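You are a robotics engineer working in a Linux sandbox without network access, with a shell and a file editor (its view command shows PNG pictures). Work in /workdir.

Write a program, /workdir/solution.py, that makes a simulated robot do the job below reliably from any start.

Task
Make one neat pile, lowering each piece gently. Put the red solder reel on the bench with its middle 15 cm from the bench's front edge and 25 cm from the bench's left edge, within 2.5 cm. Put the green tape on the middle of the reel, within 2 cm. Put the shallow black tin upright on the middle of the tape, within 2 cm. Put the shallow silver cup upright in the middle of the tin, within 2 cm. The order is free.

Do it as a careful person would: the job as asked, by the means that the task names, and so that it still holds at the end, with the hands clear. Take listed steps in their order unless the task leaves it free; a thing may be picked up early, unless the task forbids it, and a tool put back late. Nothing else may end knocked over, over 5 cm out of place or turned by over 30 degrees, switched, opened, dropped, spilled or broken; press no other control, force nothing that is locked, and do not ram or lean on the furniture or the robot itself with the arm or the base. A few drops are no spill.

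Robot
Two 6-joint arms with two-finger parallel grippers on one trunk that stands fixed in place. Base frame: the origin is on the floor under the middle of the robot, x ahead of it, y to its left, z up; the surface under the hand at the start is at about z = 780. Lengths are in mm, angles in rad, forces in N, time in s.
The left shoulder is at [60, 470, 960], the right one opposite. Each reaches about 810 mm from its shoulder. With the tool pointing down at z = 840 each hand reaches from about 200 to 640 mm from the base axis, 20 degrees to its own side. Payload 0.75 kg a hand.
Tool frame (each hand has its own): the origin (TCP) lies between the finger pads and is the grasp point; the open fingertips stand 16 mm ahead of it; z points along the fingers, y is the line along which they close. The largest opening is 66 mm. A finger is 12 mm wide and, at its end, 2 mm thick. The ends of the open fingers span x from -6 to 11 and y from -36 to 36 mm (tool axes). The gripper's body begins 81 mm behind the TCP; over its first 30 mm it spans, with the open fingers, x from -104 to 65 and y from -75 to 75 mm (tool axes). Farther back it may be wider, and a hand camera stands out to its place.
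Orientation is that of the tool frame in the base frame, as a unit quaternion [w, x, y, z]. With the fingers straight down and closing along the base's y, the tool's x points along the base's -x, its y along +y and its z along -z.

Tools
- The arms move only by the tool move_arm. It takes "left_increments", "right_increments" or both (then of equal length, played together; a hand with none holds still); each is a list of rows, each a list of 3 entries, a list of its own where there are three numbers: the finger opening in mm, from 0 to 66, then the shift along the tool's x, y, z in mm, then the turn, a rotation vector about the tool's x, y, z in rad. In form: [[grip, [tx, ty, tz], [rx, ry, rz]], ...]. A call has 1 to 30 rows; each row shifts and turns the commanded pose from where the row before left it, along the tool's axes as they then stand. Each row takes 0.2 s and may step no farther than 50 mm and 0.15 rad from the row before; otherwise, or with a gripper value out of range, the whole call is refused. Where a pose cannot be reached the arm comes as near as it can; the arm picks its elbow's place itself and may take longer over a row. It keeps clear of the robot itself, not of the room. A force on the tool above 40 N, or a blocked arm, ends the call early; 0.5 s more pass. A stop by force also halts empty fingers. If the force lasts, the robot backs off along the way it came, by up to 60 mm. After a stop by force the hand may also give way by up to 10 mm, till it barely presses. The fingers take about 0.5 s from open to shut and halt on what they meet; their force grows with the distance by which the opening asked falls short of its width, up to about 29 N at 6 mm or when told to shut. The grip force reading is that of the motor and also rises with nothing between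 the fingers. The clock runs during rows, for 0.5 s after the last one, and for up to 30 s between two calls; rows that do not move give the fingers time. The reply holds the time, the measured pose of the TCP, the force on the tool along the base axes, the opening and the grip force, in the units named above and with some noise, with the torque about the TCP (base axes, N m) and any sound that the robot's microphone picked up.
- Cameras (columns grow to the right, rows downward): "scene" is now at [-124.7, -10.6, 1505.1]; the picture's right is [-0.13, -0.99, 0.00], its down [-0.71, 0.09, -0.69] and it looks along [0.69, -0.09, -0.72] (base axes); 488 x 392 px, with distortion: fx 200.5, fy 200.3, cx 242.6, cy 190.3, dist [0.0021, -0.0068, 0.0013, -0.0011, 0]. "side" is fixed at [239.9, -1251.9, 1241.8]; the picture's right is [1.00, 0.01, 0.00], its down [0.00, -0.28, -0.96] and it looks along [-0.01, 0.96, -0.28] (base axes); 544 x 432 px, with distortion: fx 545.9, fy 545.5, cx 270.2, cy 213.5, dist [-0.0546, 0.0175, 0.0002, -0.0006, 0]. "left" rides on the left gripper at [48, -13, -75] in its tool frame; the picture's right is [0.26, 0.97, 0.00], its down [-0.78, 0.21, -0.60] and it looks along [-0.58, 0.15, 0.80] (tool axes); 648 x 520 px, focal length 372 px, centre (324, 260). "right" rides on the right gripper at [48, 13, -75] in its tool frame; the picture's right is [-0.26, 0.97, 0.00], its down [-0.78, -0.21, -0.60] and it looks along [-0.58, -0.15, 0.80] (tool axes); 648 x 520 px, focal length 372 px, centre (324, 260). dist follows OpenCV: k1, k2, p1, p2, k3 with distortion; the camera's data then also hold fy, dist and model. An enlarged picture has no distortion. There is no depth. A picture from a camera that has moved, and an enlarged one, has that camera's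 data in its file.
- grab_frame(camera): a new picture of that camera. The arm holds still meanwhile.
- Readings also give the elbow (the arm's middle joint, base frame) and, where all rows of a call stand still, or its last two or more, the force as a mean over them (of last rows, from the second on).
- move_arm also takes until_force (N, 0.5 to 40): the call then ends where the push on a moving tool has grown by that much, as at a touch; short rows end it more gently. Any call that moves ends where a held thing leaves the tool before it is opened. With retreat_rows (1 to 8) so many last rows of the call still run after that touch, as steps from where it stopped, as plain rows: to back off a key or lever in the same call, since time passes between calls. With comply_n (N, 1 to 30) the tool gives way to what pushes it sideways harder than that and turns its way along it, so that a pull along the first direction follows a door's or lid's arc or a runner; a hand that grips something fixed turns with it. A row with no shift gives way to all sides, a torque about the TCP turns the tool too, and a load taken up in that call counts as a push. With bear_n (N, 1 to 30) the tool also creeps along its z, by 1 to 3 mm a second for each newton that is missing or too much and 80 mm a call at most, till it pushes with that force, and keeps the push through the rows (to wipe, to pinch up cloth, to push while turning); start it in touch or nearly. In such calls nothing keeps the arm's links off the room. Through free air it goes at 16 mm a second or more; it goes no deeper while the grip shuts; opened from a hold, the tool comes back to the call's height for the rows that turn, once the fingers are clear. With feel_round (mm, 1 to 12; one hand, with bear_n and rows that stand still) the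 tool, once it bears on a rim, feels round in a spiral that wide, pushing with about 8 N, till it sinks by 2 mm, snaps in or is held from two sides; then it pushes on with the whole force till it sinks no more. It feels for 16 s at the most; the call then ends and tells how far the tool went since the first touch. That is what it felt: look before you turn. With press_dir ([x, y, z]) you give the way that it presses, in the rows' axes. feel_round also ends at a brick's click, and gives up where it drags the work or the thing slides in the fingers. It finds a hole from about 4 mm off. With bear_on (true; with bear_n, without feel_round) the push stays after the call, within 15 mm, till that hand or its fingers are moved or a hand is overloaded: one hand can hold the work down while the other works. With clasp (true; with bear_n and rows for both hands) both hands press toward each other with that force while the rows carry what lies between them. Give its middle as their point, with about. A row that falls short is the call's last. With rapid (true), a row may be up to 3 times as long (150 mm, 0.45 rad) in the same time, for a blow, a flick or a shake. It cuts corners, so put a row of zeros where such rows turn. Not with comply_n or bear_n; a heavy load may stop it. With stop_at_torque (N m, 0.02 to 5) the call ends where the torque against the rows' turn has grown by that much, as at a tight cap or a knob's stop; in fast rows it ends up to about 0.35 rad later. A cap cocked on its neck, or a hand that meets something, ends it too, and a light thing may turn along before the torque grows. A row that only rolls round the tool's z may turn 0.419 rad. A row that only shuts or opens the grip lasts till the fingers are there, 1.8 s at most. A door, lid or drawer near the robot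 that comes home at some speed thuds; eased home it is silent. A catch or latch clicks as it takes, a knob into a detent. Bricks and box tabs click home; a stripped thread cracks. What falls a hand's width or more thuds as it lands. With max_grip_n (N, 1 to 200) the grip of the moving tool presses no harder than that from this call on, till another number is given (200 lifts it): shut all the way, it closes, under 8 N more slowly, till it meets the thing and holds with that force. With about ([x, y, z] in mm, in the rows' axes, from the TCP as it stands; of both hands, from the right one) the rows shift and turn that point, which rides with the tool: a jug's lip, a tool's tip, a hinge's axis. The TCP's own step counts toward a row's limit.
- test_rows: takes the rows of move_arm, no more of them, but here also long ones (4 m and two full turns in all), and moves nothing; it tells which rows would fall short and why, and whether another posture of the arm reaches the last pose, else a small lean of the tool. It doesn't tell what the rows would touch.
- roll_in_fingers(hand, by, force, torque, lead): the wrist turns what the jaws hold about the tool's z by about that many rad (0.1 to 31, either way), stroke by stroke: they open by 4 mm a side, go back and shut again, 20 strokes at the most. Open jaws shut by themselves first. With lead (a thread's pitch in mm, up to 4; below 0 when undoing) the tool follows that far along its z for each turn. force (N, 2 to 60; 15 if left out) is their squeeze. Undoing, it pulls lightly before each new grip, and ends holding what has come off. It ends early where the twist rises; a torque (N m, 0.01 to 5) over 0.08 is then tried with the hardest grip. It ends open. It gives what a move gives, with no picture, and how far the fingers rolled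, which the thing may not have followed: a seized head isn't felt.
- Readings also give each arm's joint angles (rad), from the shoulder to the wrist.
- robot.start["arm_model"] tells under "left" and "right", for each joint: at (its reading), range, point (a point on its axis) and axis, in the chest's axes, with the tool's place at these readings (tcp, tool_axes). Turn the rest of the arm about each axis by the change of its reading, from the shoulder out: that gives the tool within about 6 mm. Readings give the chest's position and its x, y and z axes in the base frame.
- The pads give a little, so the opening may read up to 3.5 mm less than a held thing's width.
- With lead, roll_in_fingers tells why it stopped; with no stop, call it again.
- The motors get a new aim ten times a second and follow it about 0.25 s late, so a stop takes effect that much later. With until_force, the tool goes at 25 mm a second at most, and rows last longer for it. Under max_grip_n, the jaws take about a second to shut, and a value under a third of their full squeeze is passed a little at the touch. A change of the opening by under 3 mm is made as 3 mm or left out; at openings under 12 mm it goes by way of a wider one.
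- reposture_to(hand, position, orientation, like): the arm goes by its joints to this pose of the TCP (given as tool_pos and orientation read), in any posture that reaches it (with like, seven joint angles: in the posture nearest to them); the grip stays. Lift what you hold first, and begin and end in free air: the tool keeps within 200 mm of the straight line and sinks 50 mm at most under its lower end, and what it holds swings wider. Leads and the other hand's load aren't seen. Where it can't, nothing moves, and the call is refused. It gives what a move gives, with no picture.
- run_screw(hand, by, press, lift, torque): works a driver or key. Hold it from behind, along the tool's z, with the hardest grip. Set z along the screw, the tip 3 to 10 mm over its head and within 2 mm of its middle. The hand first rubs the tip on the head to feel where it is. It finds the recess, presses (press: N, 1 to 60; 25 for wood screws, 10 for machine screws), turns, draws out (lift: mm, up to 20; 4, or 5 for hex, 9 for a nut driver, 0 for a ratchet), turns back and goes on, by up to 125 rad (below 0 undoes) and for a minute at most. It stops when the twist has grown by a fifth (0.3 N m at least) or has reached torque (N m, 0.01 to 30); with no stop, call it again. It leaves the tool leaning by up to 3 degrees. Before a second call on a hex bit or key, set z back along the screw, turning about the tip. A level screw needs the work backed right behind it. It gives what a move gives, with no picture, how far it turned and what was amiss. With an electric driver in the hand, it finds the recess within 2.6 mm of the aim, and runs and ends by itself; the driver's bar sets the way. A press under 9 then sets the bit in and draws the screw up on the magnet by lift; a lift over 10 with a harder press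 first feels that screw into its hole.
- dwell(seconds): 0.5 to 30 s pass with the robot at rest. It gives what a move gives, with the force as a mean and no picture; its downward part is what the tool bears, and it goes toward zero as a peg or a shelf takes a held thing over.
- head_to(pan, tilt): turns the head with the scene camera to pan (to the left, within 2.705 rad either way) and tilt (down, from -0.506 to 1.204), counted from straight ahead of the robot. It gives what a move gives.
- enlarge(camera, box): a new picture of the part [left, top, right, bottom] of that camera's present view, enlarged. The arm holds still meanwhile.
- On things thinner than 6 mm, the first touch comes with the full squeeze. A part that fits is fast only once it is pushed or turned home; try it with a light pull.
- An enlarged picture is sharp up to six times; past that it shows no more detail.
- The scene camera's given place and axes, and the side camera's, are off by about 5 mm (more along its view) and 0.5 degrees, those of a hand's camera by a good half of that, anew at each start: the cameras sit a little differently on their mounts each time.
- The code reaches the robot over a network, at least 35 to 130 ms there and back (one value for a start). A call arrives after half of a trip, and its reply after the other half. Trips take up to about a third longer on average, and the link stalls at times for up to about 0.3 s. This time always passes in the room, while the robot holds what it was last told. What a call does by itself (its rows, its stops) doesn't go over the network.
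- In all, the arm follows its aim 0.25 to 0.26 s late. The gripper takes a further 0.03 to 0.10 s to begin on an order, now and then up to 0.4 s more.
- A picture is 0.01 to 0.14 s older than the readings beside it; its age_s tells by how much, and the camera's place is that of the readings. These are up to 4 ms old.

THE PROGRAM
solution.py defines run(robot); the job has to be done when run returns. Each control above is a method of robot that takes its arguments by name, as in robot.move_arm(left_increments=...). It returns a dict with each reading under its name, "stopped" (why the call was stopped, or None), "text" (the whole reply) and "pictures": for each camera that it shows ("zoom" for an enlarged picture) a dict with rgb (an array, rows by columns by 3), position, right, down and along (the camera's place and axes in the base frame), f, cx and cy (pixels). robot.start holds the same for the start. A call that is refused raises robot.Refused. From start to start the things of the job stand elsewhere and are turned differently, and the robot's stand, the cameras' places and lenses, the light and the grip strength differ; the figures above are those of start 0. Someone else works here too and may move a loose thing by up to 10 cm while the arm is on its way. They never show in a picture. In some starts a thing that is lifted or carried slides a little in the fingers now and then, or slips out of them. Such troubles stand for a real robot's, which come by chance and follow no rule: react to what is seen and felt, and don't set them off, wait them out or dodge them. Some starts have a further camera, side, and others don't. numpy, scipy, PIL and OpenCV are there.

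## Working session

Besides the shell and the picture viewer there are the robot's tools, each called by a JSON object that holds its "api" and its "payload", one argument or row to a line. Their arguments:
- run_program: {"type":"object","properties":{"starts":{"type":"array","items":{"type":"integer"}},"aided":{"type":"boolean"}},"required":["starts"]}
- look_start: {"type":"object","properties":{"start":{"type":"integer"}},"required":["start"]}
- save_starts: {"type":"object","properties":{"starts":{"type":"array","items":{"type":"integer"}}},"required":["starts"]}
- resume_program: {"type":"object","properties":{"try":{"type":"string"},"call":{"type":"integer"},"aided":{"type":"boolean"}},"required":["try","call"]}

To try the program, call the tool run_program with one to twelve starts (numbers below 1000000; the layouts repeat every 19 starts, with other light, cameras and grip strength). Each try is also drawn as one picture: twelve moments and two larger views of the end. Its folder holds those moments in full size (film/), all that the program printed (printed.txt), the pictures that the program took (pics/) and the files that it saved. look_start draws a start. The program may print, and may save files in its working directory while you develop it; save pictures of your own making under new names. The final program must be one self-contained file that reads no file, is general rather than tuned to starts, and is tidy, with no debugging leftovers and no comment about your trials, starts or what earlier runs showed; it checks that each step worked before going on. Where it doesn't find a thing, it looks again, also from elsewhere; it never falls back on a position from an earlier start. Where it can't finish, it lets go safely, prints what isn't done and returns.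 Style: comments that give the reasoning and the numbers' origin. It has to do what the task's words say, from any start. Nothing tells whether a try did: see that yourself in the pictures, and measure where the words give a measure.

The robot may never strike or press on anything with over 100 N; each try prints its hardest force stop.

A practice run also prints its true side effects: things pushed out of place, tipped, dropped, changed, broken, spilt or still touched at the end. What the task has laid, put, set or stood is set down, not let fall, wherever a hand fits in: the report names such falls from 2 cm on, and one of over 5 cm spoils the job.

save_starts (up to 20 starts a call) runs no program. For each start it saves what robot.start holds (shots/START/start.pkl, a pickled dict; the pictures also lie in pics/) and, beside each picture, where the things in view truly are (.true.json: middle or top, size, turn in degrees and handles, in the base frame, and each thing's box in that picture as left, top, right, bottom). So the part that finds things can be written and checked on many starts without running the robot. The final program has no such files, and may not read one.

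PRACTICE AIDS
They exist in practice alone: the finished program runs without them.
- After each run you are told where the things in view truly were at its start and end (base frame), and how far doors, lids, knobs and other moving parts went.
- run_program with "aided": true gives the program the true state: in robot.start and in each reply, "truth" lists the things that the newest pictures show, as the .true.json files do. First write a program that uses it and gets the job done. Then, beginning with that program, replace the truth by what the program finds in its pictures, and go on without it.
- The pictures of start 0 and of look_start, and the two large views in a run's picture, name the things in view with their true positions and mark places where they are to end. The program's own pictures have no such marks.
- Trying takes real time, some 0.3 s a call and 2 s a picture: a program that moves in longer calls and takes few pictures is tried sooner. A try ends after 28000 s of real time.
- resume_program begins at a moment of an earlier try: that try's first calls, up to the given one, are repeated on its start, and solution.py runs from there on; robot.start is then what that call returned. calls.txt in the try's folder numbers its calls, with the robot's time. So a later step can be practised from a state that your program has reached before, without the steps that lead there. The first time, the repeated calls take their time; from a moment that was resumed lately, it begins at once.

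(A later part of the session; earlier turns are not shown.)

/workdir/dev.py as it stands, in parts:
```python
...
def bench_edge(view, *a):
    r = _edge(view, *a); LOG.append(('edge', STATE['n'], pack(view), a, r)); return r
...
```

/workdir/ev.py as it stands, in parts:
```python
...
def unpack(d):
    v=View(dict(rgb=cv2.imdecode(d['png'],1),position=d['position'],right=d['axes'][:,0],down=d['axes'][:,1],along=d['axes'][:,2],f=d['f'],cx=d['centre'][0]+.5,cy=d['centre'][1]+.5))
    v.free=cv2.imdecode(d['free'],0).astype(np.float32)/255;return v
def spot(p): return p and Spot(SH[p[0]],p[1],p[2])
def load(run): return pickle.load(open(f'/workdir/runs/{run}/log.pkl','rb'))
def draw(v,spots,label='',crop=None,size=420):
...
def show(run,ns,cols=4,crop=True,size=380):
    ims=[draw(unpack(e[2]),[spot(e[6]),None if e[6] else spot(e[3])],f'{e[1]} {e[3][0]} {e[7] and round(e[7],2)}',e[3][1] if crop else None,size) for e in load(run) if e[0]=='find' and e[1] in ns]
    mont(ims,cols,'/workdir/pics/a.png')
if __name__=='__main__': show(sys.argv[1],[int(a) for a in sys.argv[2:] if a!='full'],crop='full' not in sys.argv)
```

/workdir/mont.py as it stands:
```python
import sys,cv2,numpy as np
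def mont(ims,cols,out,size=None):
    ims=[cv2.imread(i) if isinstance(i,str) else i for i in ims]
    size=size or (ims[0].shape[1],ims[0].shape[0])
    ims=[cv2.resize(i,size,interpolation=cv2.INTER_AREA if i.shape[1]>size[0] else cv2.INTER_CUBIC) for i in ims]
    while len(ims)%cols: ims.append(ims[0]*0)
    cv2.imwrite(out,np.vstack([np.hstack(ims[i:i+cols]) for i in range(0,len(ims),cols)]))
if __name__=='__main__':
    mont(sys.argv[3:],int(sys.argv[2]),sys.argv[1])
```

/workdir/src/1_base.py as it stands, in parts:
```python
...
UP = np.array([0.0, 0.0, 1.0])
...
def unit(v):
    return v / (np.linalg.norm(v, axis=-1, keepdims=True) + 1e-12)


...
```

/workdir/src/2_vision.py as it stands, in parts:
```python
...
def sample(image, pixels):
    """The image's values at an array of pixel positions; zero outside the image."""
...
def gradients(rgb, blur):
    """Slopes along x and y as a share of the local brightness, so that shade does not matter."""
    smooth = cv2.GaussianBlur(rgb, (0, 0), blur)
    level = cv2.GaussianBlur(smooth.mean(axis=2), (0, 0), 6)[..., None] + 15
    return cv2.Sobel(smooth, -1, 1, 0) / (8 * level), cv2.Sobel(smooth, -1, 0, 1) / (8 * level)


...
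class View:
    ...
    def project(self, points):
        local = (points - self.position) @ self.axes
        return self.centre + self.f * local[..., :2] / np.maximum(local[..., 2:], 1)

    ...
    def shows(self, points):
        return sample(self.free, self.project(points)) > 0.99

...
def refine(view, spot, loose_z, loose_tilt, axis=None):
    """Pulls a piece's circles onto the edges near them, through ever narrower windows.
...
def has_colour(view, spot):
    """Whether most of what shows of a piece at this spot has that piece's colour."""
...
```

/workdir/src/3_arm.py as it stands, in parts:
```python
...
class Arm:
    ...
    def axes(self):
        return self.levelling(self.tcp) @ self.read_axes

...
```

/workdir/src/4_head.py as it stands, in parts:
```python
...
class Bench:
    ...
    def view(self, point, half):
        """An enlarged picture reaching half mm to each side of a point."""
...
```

```bash
cd /workdir && for s in 0 2 3 4 5 6 7; do echo "== $s"; grep -E "MOVE|shut|held|miss|let go" runs/006_start$s/notes.txt | python3 -c "
import sys,re
out=''
for l in sys.stdin:
    t=l.split('] ',1)[1].strip()
    if t.startswith('MOVE'): out+='\n'+t.split()[1]+' '+t.split()[2][0]+t.split()[4][:3]
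    elif t.startswith('shut'): out+=' w'+t.split()[1]
    elif t.startswith('held'):
        m=re.findall(r'\[([^\]]*)\]',t);a=m[0].split();b=m[1].split();out+=' (%s %s|%s %s)'%(a[0],a[2],b[0],b[1])
    elif t.startswith('miss'):
        m=re.findall(r'\[([^\]]*)\]',t);out+=' M'+','.join(m[0].split()[:2])+'/'+','.join(m[1].split()[:2])
print(out.strip())"; done; for s in 0 5; do grep -A40 "MOVE cup" runs/006_start$s/notes.txt | grep -E "lower|let go|survey|find"| cut -c1-130; done
```

```text
== 0
reel r0.0 w52.6 (2.5 -0.2|0.4 -0.) (2.5 0.3|0.4 -0.1)
tape r0.0 w13.7 (2.6 1.7|0.1 0.1) (2.3 1.6|-0. 0.1) (2.5 1.6|0. 0.2)
tin r0.0 w2.7 (3.7 4.5|1.3 -0.4) (4.1 4.9|1.5 -0.9) (4.1 2.5|0.2 -2.4)
cup r0.0 w3.4 (3.1 7.9|-0. 0.2) (3.3 7.8|0.1 0.3) (3.1 8.1|0. 0.3) M1.2,0./2.,0. (2.7 8.1|0.2 0.3) M0.7,0./1.,0.
== 2
reel l0.0 w51.8 (2.3 -1.7|-0. 0.1) (2. -1.9|-0.1 0.)
tape l0.0
tape l0.0 w12.9 (2. 2.8|-0.5 -0.4) (1.7 3.1|-0.7 -0.4) (1.8 2.9|-0.7 -0.4)
tin r0.1 w2.0 (0.1 2.3|-3.1 -1.2) (0. 2.|-2.5 -1.7)
cup r0.1 w2.3 (1.7 6.1|-5.1 0.5) (2.3 11.8|-2.8 0.6) (2.2 11.5|-2.8 0.7) M2.7,1.4/3.,2.
== 3
reel l0.2 w52.6 (-0.3 -0.2|-11.3 -0.) (-0.1 -0.3|-11.2 -0.1)
tape l0.2
tape r0.0 w13.5 (2.2 2.1|-0.2 0.6) (2.4 2.2|-0.3 0.5) (2.4 2.3|-0. 0.6)
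tin r0.1 w2.9 (3. 2.2|-5.7 -2.1) (2.4 4.1|-3.4 -1.2) (3.3 3.1|-5.7 -2.8)
cup r0.1 w3.4 (2. 5.8|-5.1 0.5) (2.2 6.|-5.4 0.6) (2.1 6.|-5.3 0.6) M1.2,-1.2/2.,-1. (1.7 6.1|-5.3 0.7) M-0.3,-0.6/1.,-1.
== 4
reel l0.1 w52.9 (1.1 0.8|-5.5 -0.2) (1.1 0.9|-5.5 -0.1)
tape l0.1 w12.9 (2.6 4.7|-6.2 -0.3) (2.5 4.6|-6.2 -0.2) (2.8 4.8|-6.2 -0.3)
tin r0.0 w2.6 (3.7 2.3|2.3 -0.8) (3.5 2.6|1.4 -1.7) (4. 0.9|0.6 -2.4)
cup r0.0 w3.3
cup r0.0 w3.3 (3.1 7.9|0.6 0.5) (3. 8.2|0.3 0.6) (3.5 8.3|0.1 0.4) M0.1,0.6/1.,0.
== 5
reel r0.1 w52.0 (0.5 -2.2|-5.6 -0.2) (0.7 -2.1|-5.6 -0.3)
tape r0.1 w13.7 (2. 2.7|-5.9 0.) (1.9 2.8|-6.1 0.1) (1.9 2.5|-5.9 0.2)
tin r0.0 w3.4 (3.1 5.4|1.3 -1.9) (3.1 6.|2.2 -1.3) (3.2 6.2|1.7 -2.1)
cup r0.0 w2.3 (2.4 6.8|-0.2 0.3) (2.1 6.8|-0.1 0.4) (2.6 6.9|-0.3 0.2) M-0.6,0.1/0.,0. (2.3 6.8|-0.2 0.1) M-0.2,0.7/0.,1.
== 6
reel l0.2
reel l0.2 w52.4 (0.9 -0.6|-11.4 -0.1) (0.6 -0.4|-11.4 -0.)
tape l0.2 w12.9 (1.1 4.2|-11.6 -0.3) (1.5 4.2|-11.7 -0.3) (1.4 4.2|-11.7 -0.3)
tin r0.0 w3.4 (2.8 5.3|1. -1.9) (2.9 6.2|2.4 -1.3) (3.8 4.|-0.1 -3.2)
cup r0.0 w3.5 (3. 7.5|0.3 0.4) (3. 8.1|0.2 0.3) (3. 7.6|0.2 0.4) M0.1,2.3/0.,2. (2.9 7.6|0.1 0.3) M-0.5,-0.4/0.,0.
== 7
reel r0.1 w52.4 (0.8 -1.4|-5.2 -0.1) (1.1 -1.1|-5.2 -0.1)
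tape r0.0 w13.7 (3.4 3.3|-0.2 0.) (3.5 3.2|-0.3 0.1) (3.1 3.4|-0.4 0.1)
tin r0.0 w1.9 (2.9 5.2|1.8 -1.) (3.1 5.3|1.6 -1.9) (3. 5.1|1. -2.1)
cup r0.0 w3.1 (3. 7.|0.3 0.3) (2.9 7.5|0.2 0.4) (3.4 7.1|0.2 0.4) M3.5,1.8/2.,2. (2.9 7.3|0.3 0.4) M-0.4,0./-2.,0.
[162|241s]   lower 1.0 [ 0.9 -0.1  1.3] true [356. -78. 832.]
[164|243s]   lower -2.0 [ 1.3  0.5 -0.3] true [356. -77. 831.]
[166|245s]   lower -5.0 [ 1.7  1.4 -0.8] true [356. -77. 831.]
[168|247s]   lower -8.0 [ 1.9  2.3 -0.9] true [357. -76. 831.]
[170|249s]   let go 8.8
[174|258s] survey reel [346.8 -85.6 808. ] dz 1 tilt 0 on None true [352.8 -78.5 780. ]
[174|258s] survey tape [347.4 -86.7 827. ] dz 2 tilt 0 on reel true [353. -79. 808.]
[174|258s] survey tin [347.  -81.3 849. ] dz -12 tilt 2 on tape true [352. -74. 827.]
[174|258s] survey cup [348.3 -82.9 852. ] dz 4 tilt 0 on tin true [353. -75. 831.]
[155|229s]      find tin 0.52
[160|234s]      find tin 0.5
[164|241s]   lower 1.0 [0.8 0.8 3.8] true [411. -79. 835.]
[166|243s]   lower -2.0 [ 0.4 -0.   0.1] true [410. -80. 831.]
[168|245s]   lower -5.0 [1.1 0.4 0.1] true [411. -79. 831.]
[170|247s]   let go 8.8
[175|256s] survey reel [397.2 -76.3 808. ] dz -4 tilt 1 on None true [406.3 -82.4 780. ]
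[175|256s] survey tape [401.5 -74.  827. ] dz 0 tilt 0 on reel true [409. -80. 808.]
[175|256s] survey tin [396.  -64.8 849. ] dz -7 tilt 4 on tape true [403. -71. 827.]
[175|256s] survey cup [396.1 -65.8 852. ] dz -3 tilt 0 on tin true [404. -72. 831.]
```

```bash
cd /workdir && python3 - <<'E'
from ev import *
for run,a,b in(('006_start5',161,171),('006_start0',167,171)):
  for e in load(run):
    if e[0]=='call' and a<=e[1]<=b:
        r=e[4]
        if e[2]=='move_arm': print(e[1],r['t'],r['right_tool_pos'],r['right_width'],r['right_contact_force'],len(e[3]['right_increments']),np.array([x[1] for x in e[3]['right_increments']][:3]).tolist().__repr__()[:0],np.round([x[1] for x in e[3]['right_increments']][:3],1).tolist())
        T={t['name']:t['centre'] for t in r.get('truth',[])}
        if T: print('     ',e[1],T.get('black parts tin'),T.get('tip cleaner cup'))
E
sed -n 165,175p runs/006_start5/calls.txt | cut -c1-150
```

```text
161 236.9 [389.1, -55.1, 873.3] 2.3 [1.0, 0.1, 4.6] 8  [[4.2, 1.6, 19.9], [-0.0, 0.1, 0.8], [0.0, 0.8, 2.0]]
165 242.7 s move_arm
166 242.8 s grab_frame
167 244.6 s move_arm
168 244.7 s grab_frame
169 245.7 s move_arm
170 247.0 s move_arm
171 249.6 s move_arm
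172 251.2 s move_arm
173 255.6 s move_arm
174 255.6 s enlarge
175 256.1 s enlargeTraceback (most recent call last):
  File "<stdin>", line 7, in <module>
KeyError: 'centre'
```

```bash
cd /workdir && python3 - <<'E'
from ev import *
for run,a,b in(('006_start5',163,171),('006_start0',167,171)):
  for e in load(run):
    if e[0]=='call' and a<=e[1]<=b:
        r=e[4]
        if e[2]=='move_arm': print(e[1],r['t'],r['right_tool_pos'],r['right_width'],r['right_contact_force'],np.round([x[1] for x in e[3]['right_increments']][:2],1).tolist())
        T={t['name']:t.get('centre') for t in r.get('truth',[])}
        if T: print('     ',e[1],T.get('black parts tin'),T.get('tip cleaner cup'))
E
```

```text
163 240.9 [390.4, -55.1, 862.4] 2.3 [-5.1, -7.4, 1.2] [[-2.0, 1.5, -3.8], [0.2, 0.1, 0.8]]
      163 [409.0, -78.0, 838.0] [411.0, -79.0, 846.0]
      164 [409.0, -78.0, 838.0] [411.0, -79.0, 846.0]
165 242.7 [390.0, -56.0, 858.8] 2.3 [-8.3, -11.6, 1.4] [[0.8, -1.7, -0.6], [0.2, 0.0, 0.9]]
      165 [409.0, -78.0, 838.0] [410.0, -79.0, 842.0]
      166 [409.0, -79.0, 838.0] [410.0, -80.0, 842.0]
167 244.6 [390.8, -55.5, 858.8] 2.3 [-9.4, -11.9, 2.8] [[-2.7, 0.8, -4.7], [0.0, 0.1, 0.8]]
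      167 [409.0, -78.0, 838.0] [411.0, -79.0, 842.0]
      168 [409.0, -78.0, 838.0] [411.0, -79.0, 842.0]
169 245.7 [390.8, -55.4, 858.8] 2.3 [2.2, 3.9, 4.0] [[0.7, -1.2, -5.2], [0.0, 0.0, 0.0]]
      169 [409.0, -78.0, 838.0] [411.0, -79.0, 842.0]
170 247.0 [390.9, -55.4, 858.8] 8.8 [2.7, 2.6, 2.6] [[0, 0, 0], [0, 0, 0]]
      170 [407.0, -76.0, 838.0] [408.0, -78.0, 842.0]
171 249.6 [389.6, -57.7, 878.1] 8.8 [1.0, -0.3, -8.9] [[-3.2, 0.0, -11.1], [-0.0, -0.0, -1.3]]
      171 [405.0, -79.0, 857.0] [406.0, -80.0, 861.0]
167 246.6 [337.9, -57.1, 858.0] 3.4 [1.3, 0.3, 13.4] [[-2.0, -0.5, -4.2], [0.2, 0.1, 0.8]]
      167 [355.0, -75.0, 838.0] [357.0, -76.0, 842.0]
      168 [355.0, -75.0, 838.0] [357.0, -76.0, 842.0]
169 247.7 [337.7, -57.1, 858.2] 3.4 [-7.0, -10.1, 0.1] [[-4.0, 1.7, -11.7], [0.0, 0.0, 0.0]]
      169 [355.0, -75.0, 838.0] [357.0, -76.0, 842.0]
170 249.3 [337.1, -57.0, 858.5] 8.8 [-0.9, 0.5, 0.6] [[0, 0, 0], [0, 0, 0]]
      170 [352.0, -74.0, 838.0] [353.0, -75.0, 842.0]
171 251.8 [334.9, -57.8, 880.8] 8.8 [0.4, -2.4, -8.4] [[-2.9, 0.9, -11.3], [-0.0, 0.0, -1.3]]
      171 [352.0, -74.0, 838.0] [353.0, -75.0, 842.0]
```

```bash
cd /workdir && python3 - <<'E'
from ev import *
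for s in (0,3,4,5,6,7):
  L=[e for e in load(f'006_start{s}') if e[0]=='call']
  i=max(i for i,e in enumerate(L) if e[2]=='move_arm' and e[3].get('right_increments',[[0]])[0][0]==0)
  print(s,end=' ')
  for e in L[i:i+5]:
        r=e[4];T={t['name']:t for t in r.get('truth',[])}
        a,b=T.get('black parts tin'),T.get('tip cleaner cup')
        if a and b and e[2]=='move_arm': print(round(r['right_tool_pos'][2]),np.int_(a['centre']),np.int_(b['centre'])-np.int_(a['centre']),a['tilt'],end=' | ')
  print()
print(T['black parts tin'],T['tip cleaner cup'])
show('006_start5',[155,158,160,162,175],cols=5,size=300)
E
```

```text
0 858 [355 -75 838] [ 2 -1  4] 0 | 858 [352 -74 838] [ 1 -1  4] 0 | 881 [352 -74 838] [ 1 -1  4] 0 | 908 [352 -74 838] [ 1 -1  4] 0 | 1027 [352 -74 838] [ 1 -1  4] 0 | 
3 857 [406 -27 838] [ 2 -1  6] 0 | 857 [404 -27 838] [ 2 -1  4] 0 | 883 [404 -27 838] [ 2 -1  4] 0 | 911 [404 -27 838] [ 2 -1  4] 0 | 1025 [404 -27 838] [ 2 -1  4] 0 | 
4 861 [355 -29 838] [ 1 -1  4] 0 | 861 [353 -29 838] [1 0 4] 0 | 889 [353 -29 838] [1 0 4] 0 | 915 [353 -29 838] [1 0 4] 0 | 1018 [353 -29 838] [1 0 4] 0 | 
5 859 [409 -78 838] [ 2 -1  4] 0 | 859 [407 -76 838] [ 1 -2  4] 0 | 878 [405 -79 857] [ 1 -1  4] 2 | 906 [404 -80 885] [ 1 -1  4] 2 | 1027 [403 -71 838] [ 1 -1  4] 0 | 
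6 860 [404 -33 838] [ 1 -1  5] 0 | 860 [401 -33 838] [ 2 -1  4] 0 | 880 [401 -32 838] [ 2 -1  4] 0 | 907 [401 -32 838] [ 2 -1  4] 0 | 1027 [401 -32 838] [ 2 -1  4] 0 | 
7 856 [350 -82 838] [ 2 -1  4] 0 | 856 [348 -80 838] [ 1 -1  4] 0 | 882 [348 -80 838] [ 1 -1  4] 0 | 911 [348 -80 838] [ 1 -1  4] 0 | 1024 [348 -80 838] [ 1 -1  4] 0 | 
{'name': 'black parts tin', 'centre': [348.0, -80.0, 838.0], 'size': [74.0, 72.0, 22.0], 'yaw': 177.0, 'tilt': 0, 'foot_top_z': [827.0, 849.0]} {'name': 'tip cleaner cup', 'centre': [349.0, -81.0, 842.0], 'size': [62.0, 62.0, 22.0], 'yaw': 173.0, 'tilt': 0, 'foot_top_z': [831.0, 853.0]}
```

View /workdir/runs/006_start5/pics/168_right.png

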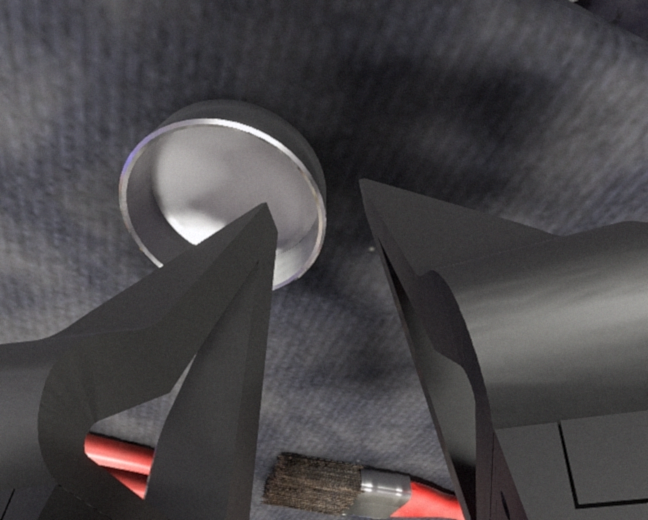

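```bash
cd /workdir && python3 - <<'E'
from ev import *
ims=[]
for run,ns in(('006_start2',(120,122,129,150,159)),('006_start5',(155,160,175))):
    for e in load(run):
        if e[0]=='find' and e[1] in ns and e[3][0]=='tin':
            v=unpack(e[2]);g=spot(e[3]);r,sc=refine(v,g,*e[4][1:])
            print(run,e[1],e[7],'refine from guess',round(sc,2),r.top-g.top,has_colour(v,r),np.median(v.rgb))
            ims.append(draw(v,[spot(e[6]),None if e[6] else r],f'{e[1]} {e[7] and round(e[7],2)}',g.top,380))
mont(ims[:8],4,'pics/a.png')
E
```

```text
006_start2 120 0.610318505455471 refine from guess 0.61 [-0.2  0.2  0.3] True 50.0
006_start2 122 None refine from guess 0.72 [-1.1  0.4  0.2] False 51.0
006_start2 129 None refine from guess 0.14 [-0.7 -1.6  2.8] True 76.0
006_start2 150 0.6214932407538831 refine from guess 0.61 [4.4 3.2 0. ] True 57.0
006_start2 159 0.62839293441702 refine from guess 0.63 [ 14.5   1.3 -17.1] True 71.0
006_start5 155 0.5172477223896698 refine from guess 0.51 [-0.4 -0.6  0.5] True 65.0
006_start5 160 0.5020243729145595 refine from guess 0.51 [-0.1  0.5  0.3] True 68.0
```

View /workdir/pics/a.png

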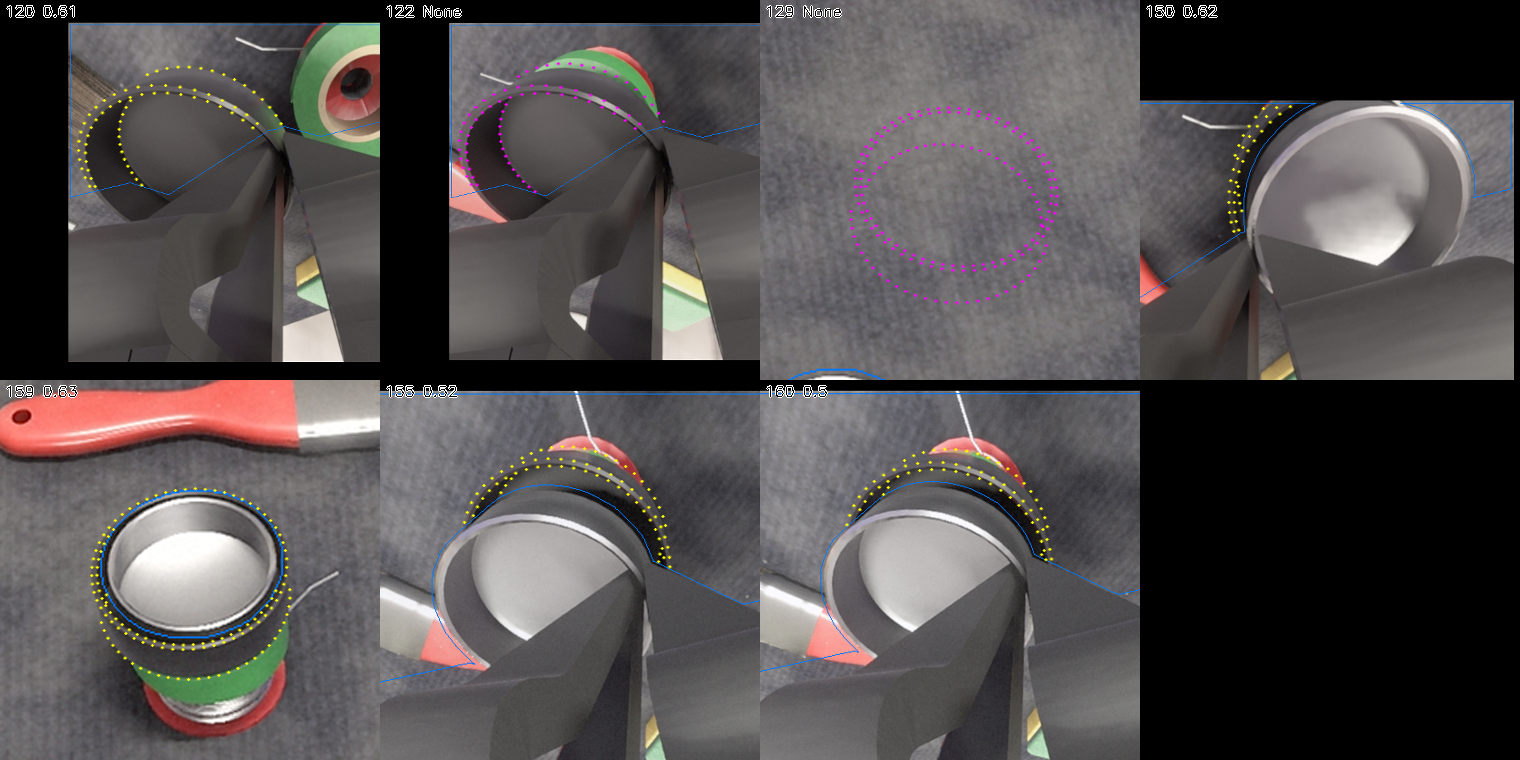

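```bash
cd /workdir && cat > edges.py <<'E'
from ev import *
def edges(runs,cols=4,size=(380,305),only=None):
    ims=[]
    for run in runs:
        for e in load(run):
            if e[0]=='edge' and abs(e[3][1][0])>.5 and (only is None or (run,e[1]) in only):
                v=unpack(e[2]);r=bench_edge(v,*e[3]);im=(255*(v.rgb[...,::-1]/255)**.6).astype(np.uint8).copy();im[v.free<.5]//=2
                if r:
                    P=e[3][0]+r[0]*r[1]+np.linspace(-150,150,16)[:,None]*np.cross(UP,r[1])
                    for p in v.project(P): cv2.circle(im,tuple(p.round().astype(int)),3,(0,255,255),-1)
                cv2.putText(im,f'{run[4:]} {e[1]} {r and round(r[0])}',(5,505),0,1,(0,255,0),2);ims.append(im)
    mont(ims,cols,'pics/a.png',size)
if __name__=='__main__': edges(sys.argv[1:])
E
python3 edges.py 006_start3 006_start5 006_start8 006_start7 006_start2
```

```text
(no output)
```

View /workdir/pics/a.png

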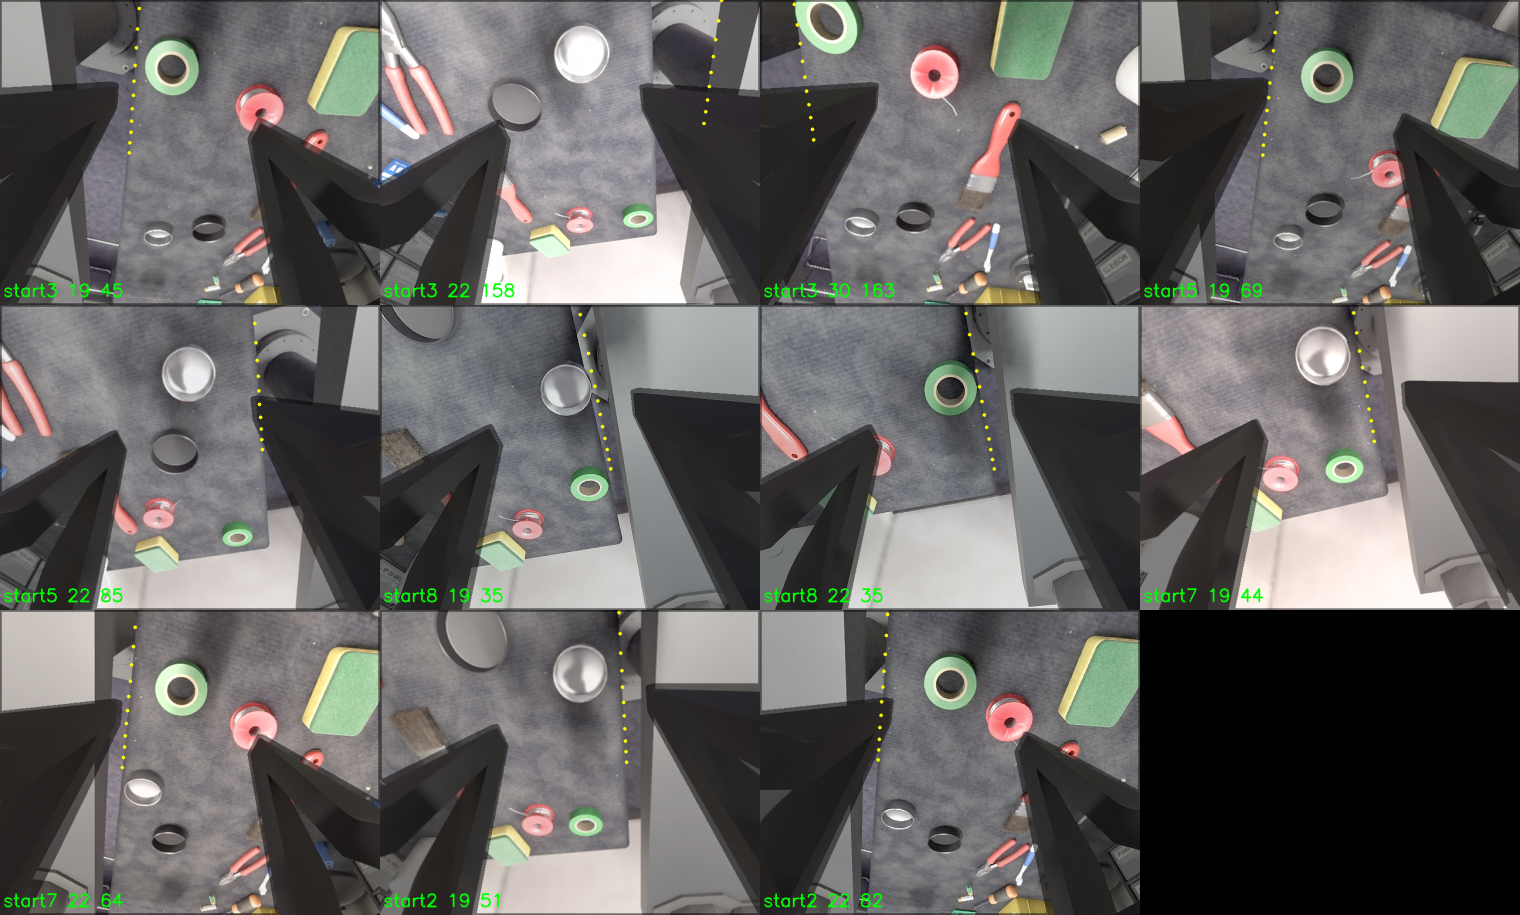

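```bash
cd /workdir && cat > t3.py <<'E'
from ev import *
import os
def prof(view, origin, outward, reach, length, smooth, grain, blur, frac):
    along = np.cross(UP, outward)
    out, run = np.arange(0.0, reach), np.arange(-length / 2, length / 2)
    grid = origin + out[None, :, None] * outward + run[:, None, None] * along
    gx, gy = gradients(sample(view.rgb, view.project(grid)), blur)
    free = cv2.erode(view.shows(grid).astype(np.float32), np.ones((7, 7)))
    right = (cv2.blur(gx, (1, smooth)) ** 2).mean(axis=2)
    sure = free * right / (right + 4 * (cv2.blur(gy, (1, smooth)) ** 2).mean(axis=2) + grain ** 2)
    both = np.dstack([sure * (right >= maximum_filter(right, (1, 3))), free]).astype(np.float32)
    both[..., 0] = cv2.dilate(both[..., 0], np.ones((1, 2)))
    leans = np.arange(-0.16, 0.161, 0.004);score = []
    for lean in leans:
        pixels = np.stack(np.broadcast_arrays(out + lean * run[:, None], run[:, None] - run[0]), axis=-1)
        hits, seen = sample(both, pixels).sum(axis=0).T
        score.append(hits / np.maximum(seen, frac * length))
    return np.max(score, axis=0)
D=[]
for run in sorted(os.listdir('runs')):
    if not run.startswith(('005','006')): continue
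    L=load(run);T={}
    for e in L:
        if e[0]=='call': T.update({t['name']:t for t in e[4].get('truth',[])})
        if e[0]=='find': nm=e[3][0]
        if e[0]=='edge' and abs(e[3][1][0])>.5:
            t=T[{'cup':'tip cleaner cup','tape':'insulating tape','reel':'reel of solder wire'}[nm]]
            D.append((unpack(e[2]),e[3],t['centre'][0]-(T['bench front strip']['top'][0]-115)-7*(nm=='reel')))
for fw,length,smooth,grain,blur,frac in((0,300,7,.02,1.2,.5),(80,320,7,.02,1.2,.4),(80,320,15,.02,1.2,.4),(80,320,15,.012,1.2,.4),(80,320,11,.012,1.0,.4),(80,320,15,.012,.8,.4)):
    a=[];b=[]
    for v,(o,d,_,_),tr in D:
        p=prof(v,o+fw*unit(v.axes[:,2]*[0,1,0]),d,330,length,smooth,grain,blur,frac);tr=int(tr)
        a.append(p[max(tr-10,0):tr+10].max());b.append(p[:tr-14].max())
    print(fw,length,smooth,grain,blur,np.round(np.sort(a)[:6],2).tolist(),np.round(np.sort(b)[-5:],2).tolist())
E
python3 t3.py; python3 - <<'E'
from ev import *
import os
for run in sorted(os.listdir('runs')):
    if run.startswith(('005','006')):
        for e in load(run):
            if e[0]=='edge' and abs(e[3][1][0])<.5: print(run,round(e[4][1][0]*57.3,1),end='; ')
E
```

```text
0 300 7 0.02 1.2 [0.4000000059604645, 0.41999998688697815, 0.4300000071525574, 0.4399999976158142, 0.44999998807907104, 0.49000000953674316] [0.25, 0.25999999046325684, 0.25999999046325684, 0.27000001072883606, 0.30000001192092896]
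80 320 7 0.02 1.2 [0.47999998927116394, 0.49000000953674316, 0.5, 0.5, 0.5199999809265137, 0.5199999809265137] [0.25, 0.27000001072883606, 0.27000001072883606, 0.30000001192092896, 0.3100000023841858]
80 320 15 0.02 1.2 [0.5099999904632568, 0.5299999713897705, 0.5400000214576721, 0.5400000214576721, 0.5400000214576721, 0.5699999928474426] [0.25999999046325684, 0.27000001072883606, 0.28999999165534973, 0.30000001192092896, 0.30000001192092896]
80 320 15 0.012 1.2 [0.5600000023841858, 0.5799999833106995, 0.5899999737739563, 0.5899999737739563, 0.5899999737739563, 0.5899999737739563] [0.3100000023841858, 0.3100000023841858, 0.33000001311302185, 0.3400000035762787, 0.3499999940395355]
80 320 11 0.012 1.0 [0.550000011920929, 0.5699999928474426, 0.6000000238418579, 0.6100000143051147, 0.6200000047683716, 0.6200000047683716] [0.3199999928474426, 0.3199999928474426, 0.33000001311302185, 0.36000001430511475, 0.3700000047683716]
80 320 15 0.012 0.8 [0.5799999833106995, 0.6100000143051147, 0.6299999952316284, 0.6499999761581421, 0.6600000262260437, 0.6800000071525574] [0.3499999940395355, 0.3700000047683716, 0.38999998569488525, 0.38999998569488525, 0.38999998569488525]
005_start1 0.0; 006_start0 0.9; 006_start2 0.0; 006_start3 0.0; 006_start4 0.0; 006_start5 -1.4; 006_start6 0.0; 006_start7 -1.1; 006_start8 0.5; 
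```

```bash
cd /workdir && python3 - <<'E'
from ev import *
import os,collections
S=collections.defaultdict(list)
for run in sorted(os.listdir('runs')):
    if run.startswith(('005','006')):
        for e in load(run):
            if e[0]=='find' and e[7]:
                k='head' if e[2]['position'][2]>1300 else 'reach%d'%e[4][0]
                if k=='head': k+=' raised' if e[3][1][2]>815 else ''
                S[e[3][0],k].append(e[7])
for k in sorted(S): print(k,len(S[k]),np.round(np.percentile(S[k],[0,10,50,100]),2).tolist())
E
```

```text
('cup', 'head') 60 [0.65, 0.66, 0.74, 0.81]
('cup', 'head raised') 7 [0.68, 0.71, 0.74, 0.75]
('cup', 'reach12') 11 [0.6, 0.66, 0.71, 0.77]
('cup', 'reach45') 11 [0.61, 0.62, 0.71, 0.76]
('cup', 'reach50') 9 [0.65, 0.65, 0.69, 0.74]
('cup', 'reach6') 22 [0.67, 0.68, 0.75, 0.8]
('cup', 'reach8') 26 [0.74, 0.77, 0.82, 0.87]
('reel', 'head') 62 [0.78, 0.85, 0.88, 0.94]
('reel', 'reach12') 10 [0.83, 0.83, 0.86, 0.89]
('reel', 'reach30') 9 [0.8, 0.83, 0.84, 0.88]
('reel', 'reach45') 11 [0.79, 0.82, 0.86, 0.89]
('reel', 'reach50') 1 [0.81, 0.81, 0.81, 0.81]
('reel', 'reach6') 20 [0.81, 0.83, 0.87, 0.89]
('reel', 'reach8') 19 [0.83, 0.83, 0.85, 0.86]
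('tape', 'head') 32 [0.9, 0.91, 0.92, 0.94]
('tape', 'head raised') 26 [0.41, 0.64, 0.74, 0.94]
('tape', 'reach12') 9 [0.88, 0.9, 0.92, 0.94]
('tape', 'reach30') 9 [0.85, 0.85, 0.87, 0.89]
('tape', 'reach45') 11 [0.89, 0.9, 0.91, 0.94]
('tape', 'reach50') 9 [0.82, 0.83, 0.87, 0.93]
('tape', 'reach6') 18 [0.88, 0.89, 0.9, 0.95]
('tape', 'reach8') 27 [0.83, 0.85, 0.88, 0.93]
('tin', 'head') 41 [0.73, 0.73, 0.76, 0.79]
('tin', 'head raised') 26 [0.52, 0.63, 0.68, 0.73]
('tin', 'reach12') 9 [0.63, 0.63, 0.69, 0.76]
('tin', 'reach30') 7 [0.74, 0.74, 0.76, 0.8]
('tin', 'reach45') 9 [0.64, 0.64, 0.67, 0.69]
('tin', 'reach6') 18 [0.65, 0.67, 0.72, 0.76]
('tin', 'reach7') 12 [0.5, 0.5, 0.56, 0.64]
('tin', 'reach8') 26 [0.56, 0.58, 0.63, 0.78]
```

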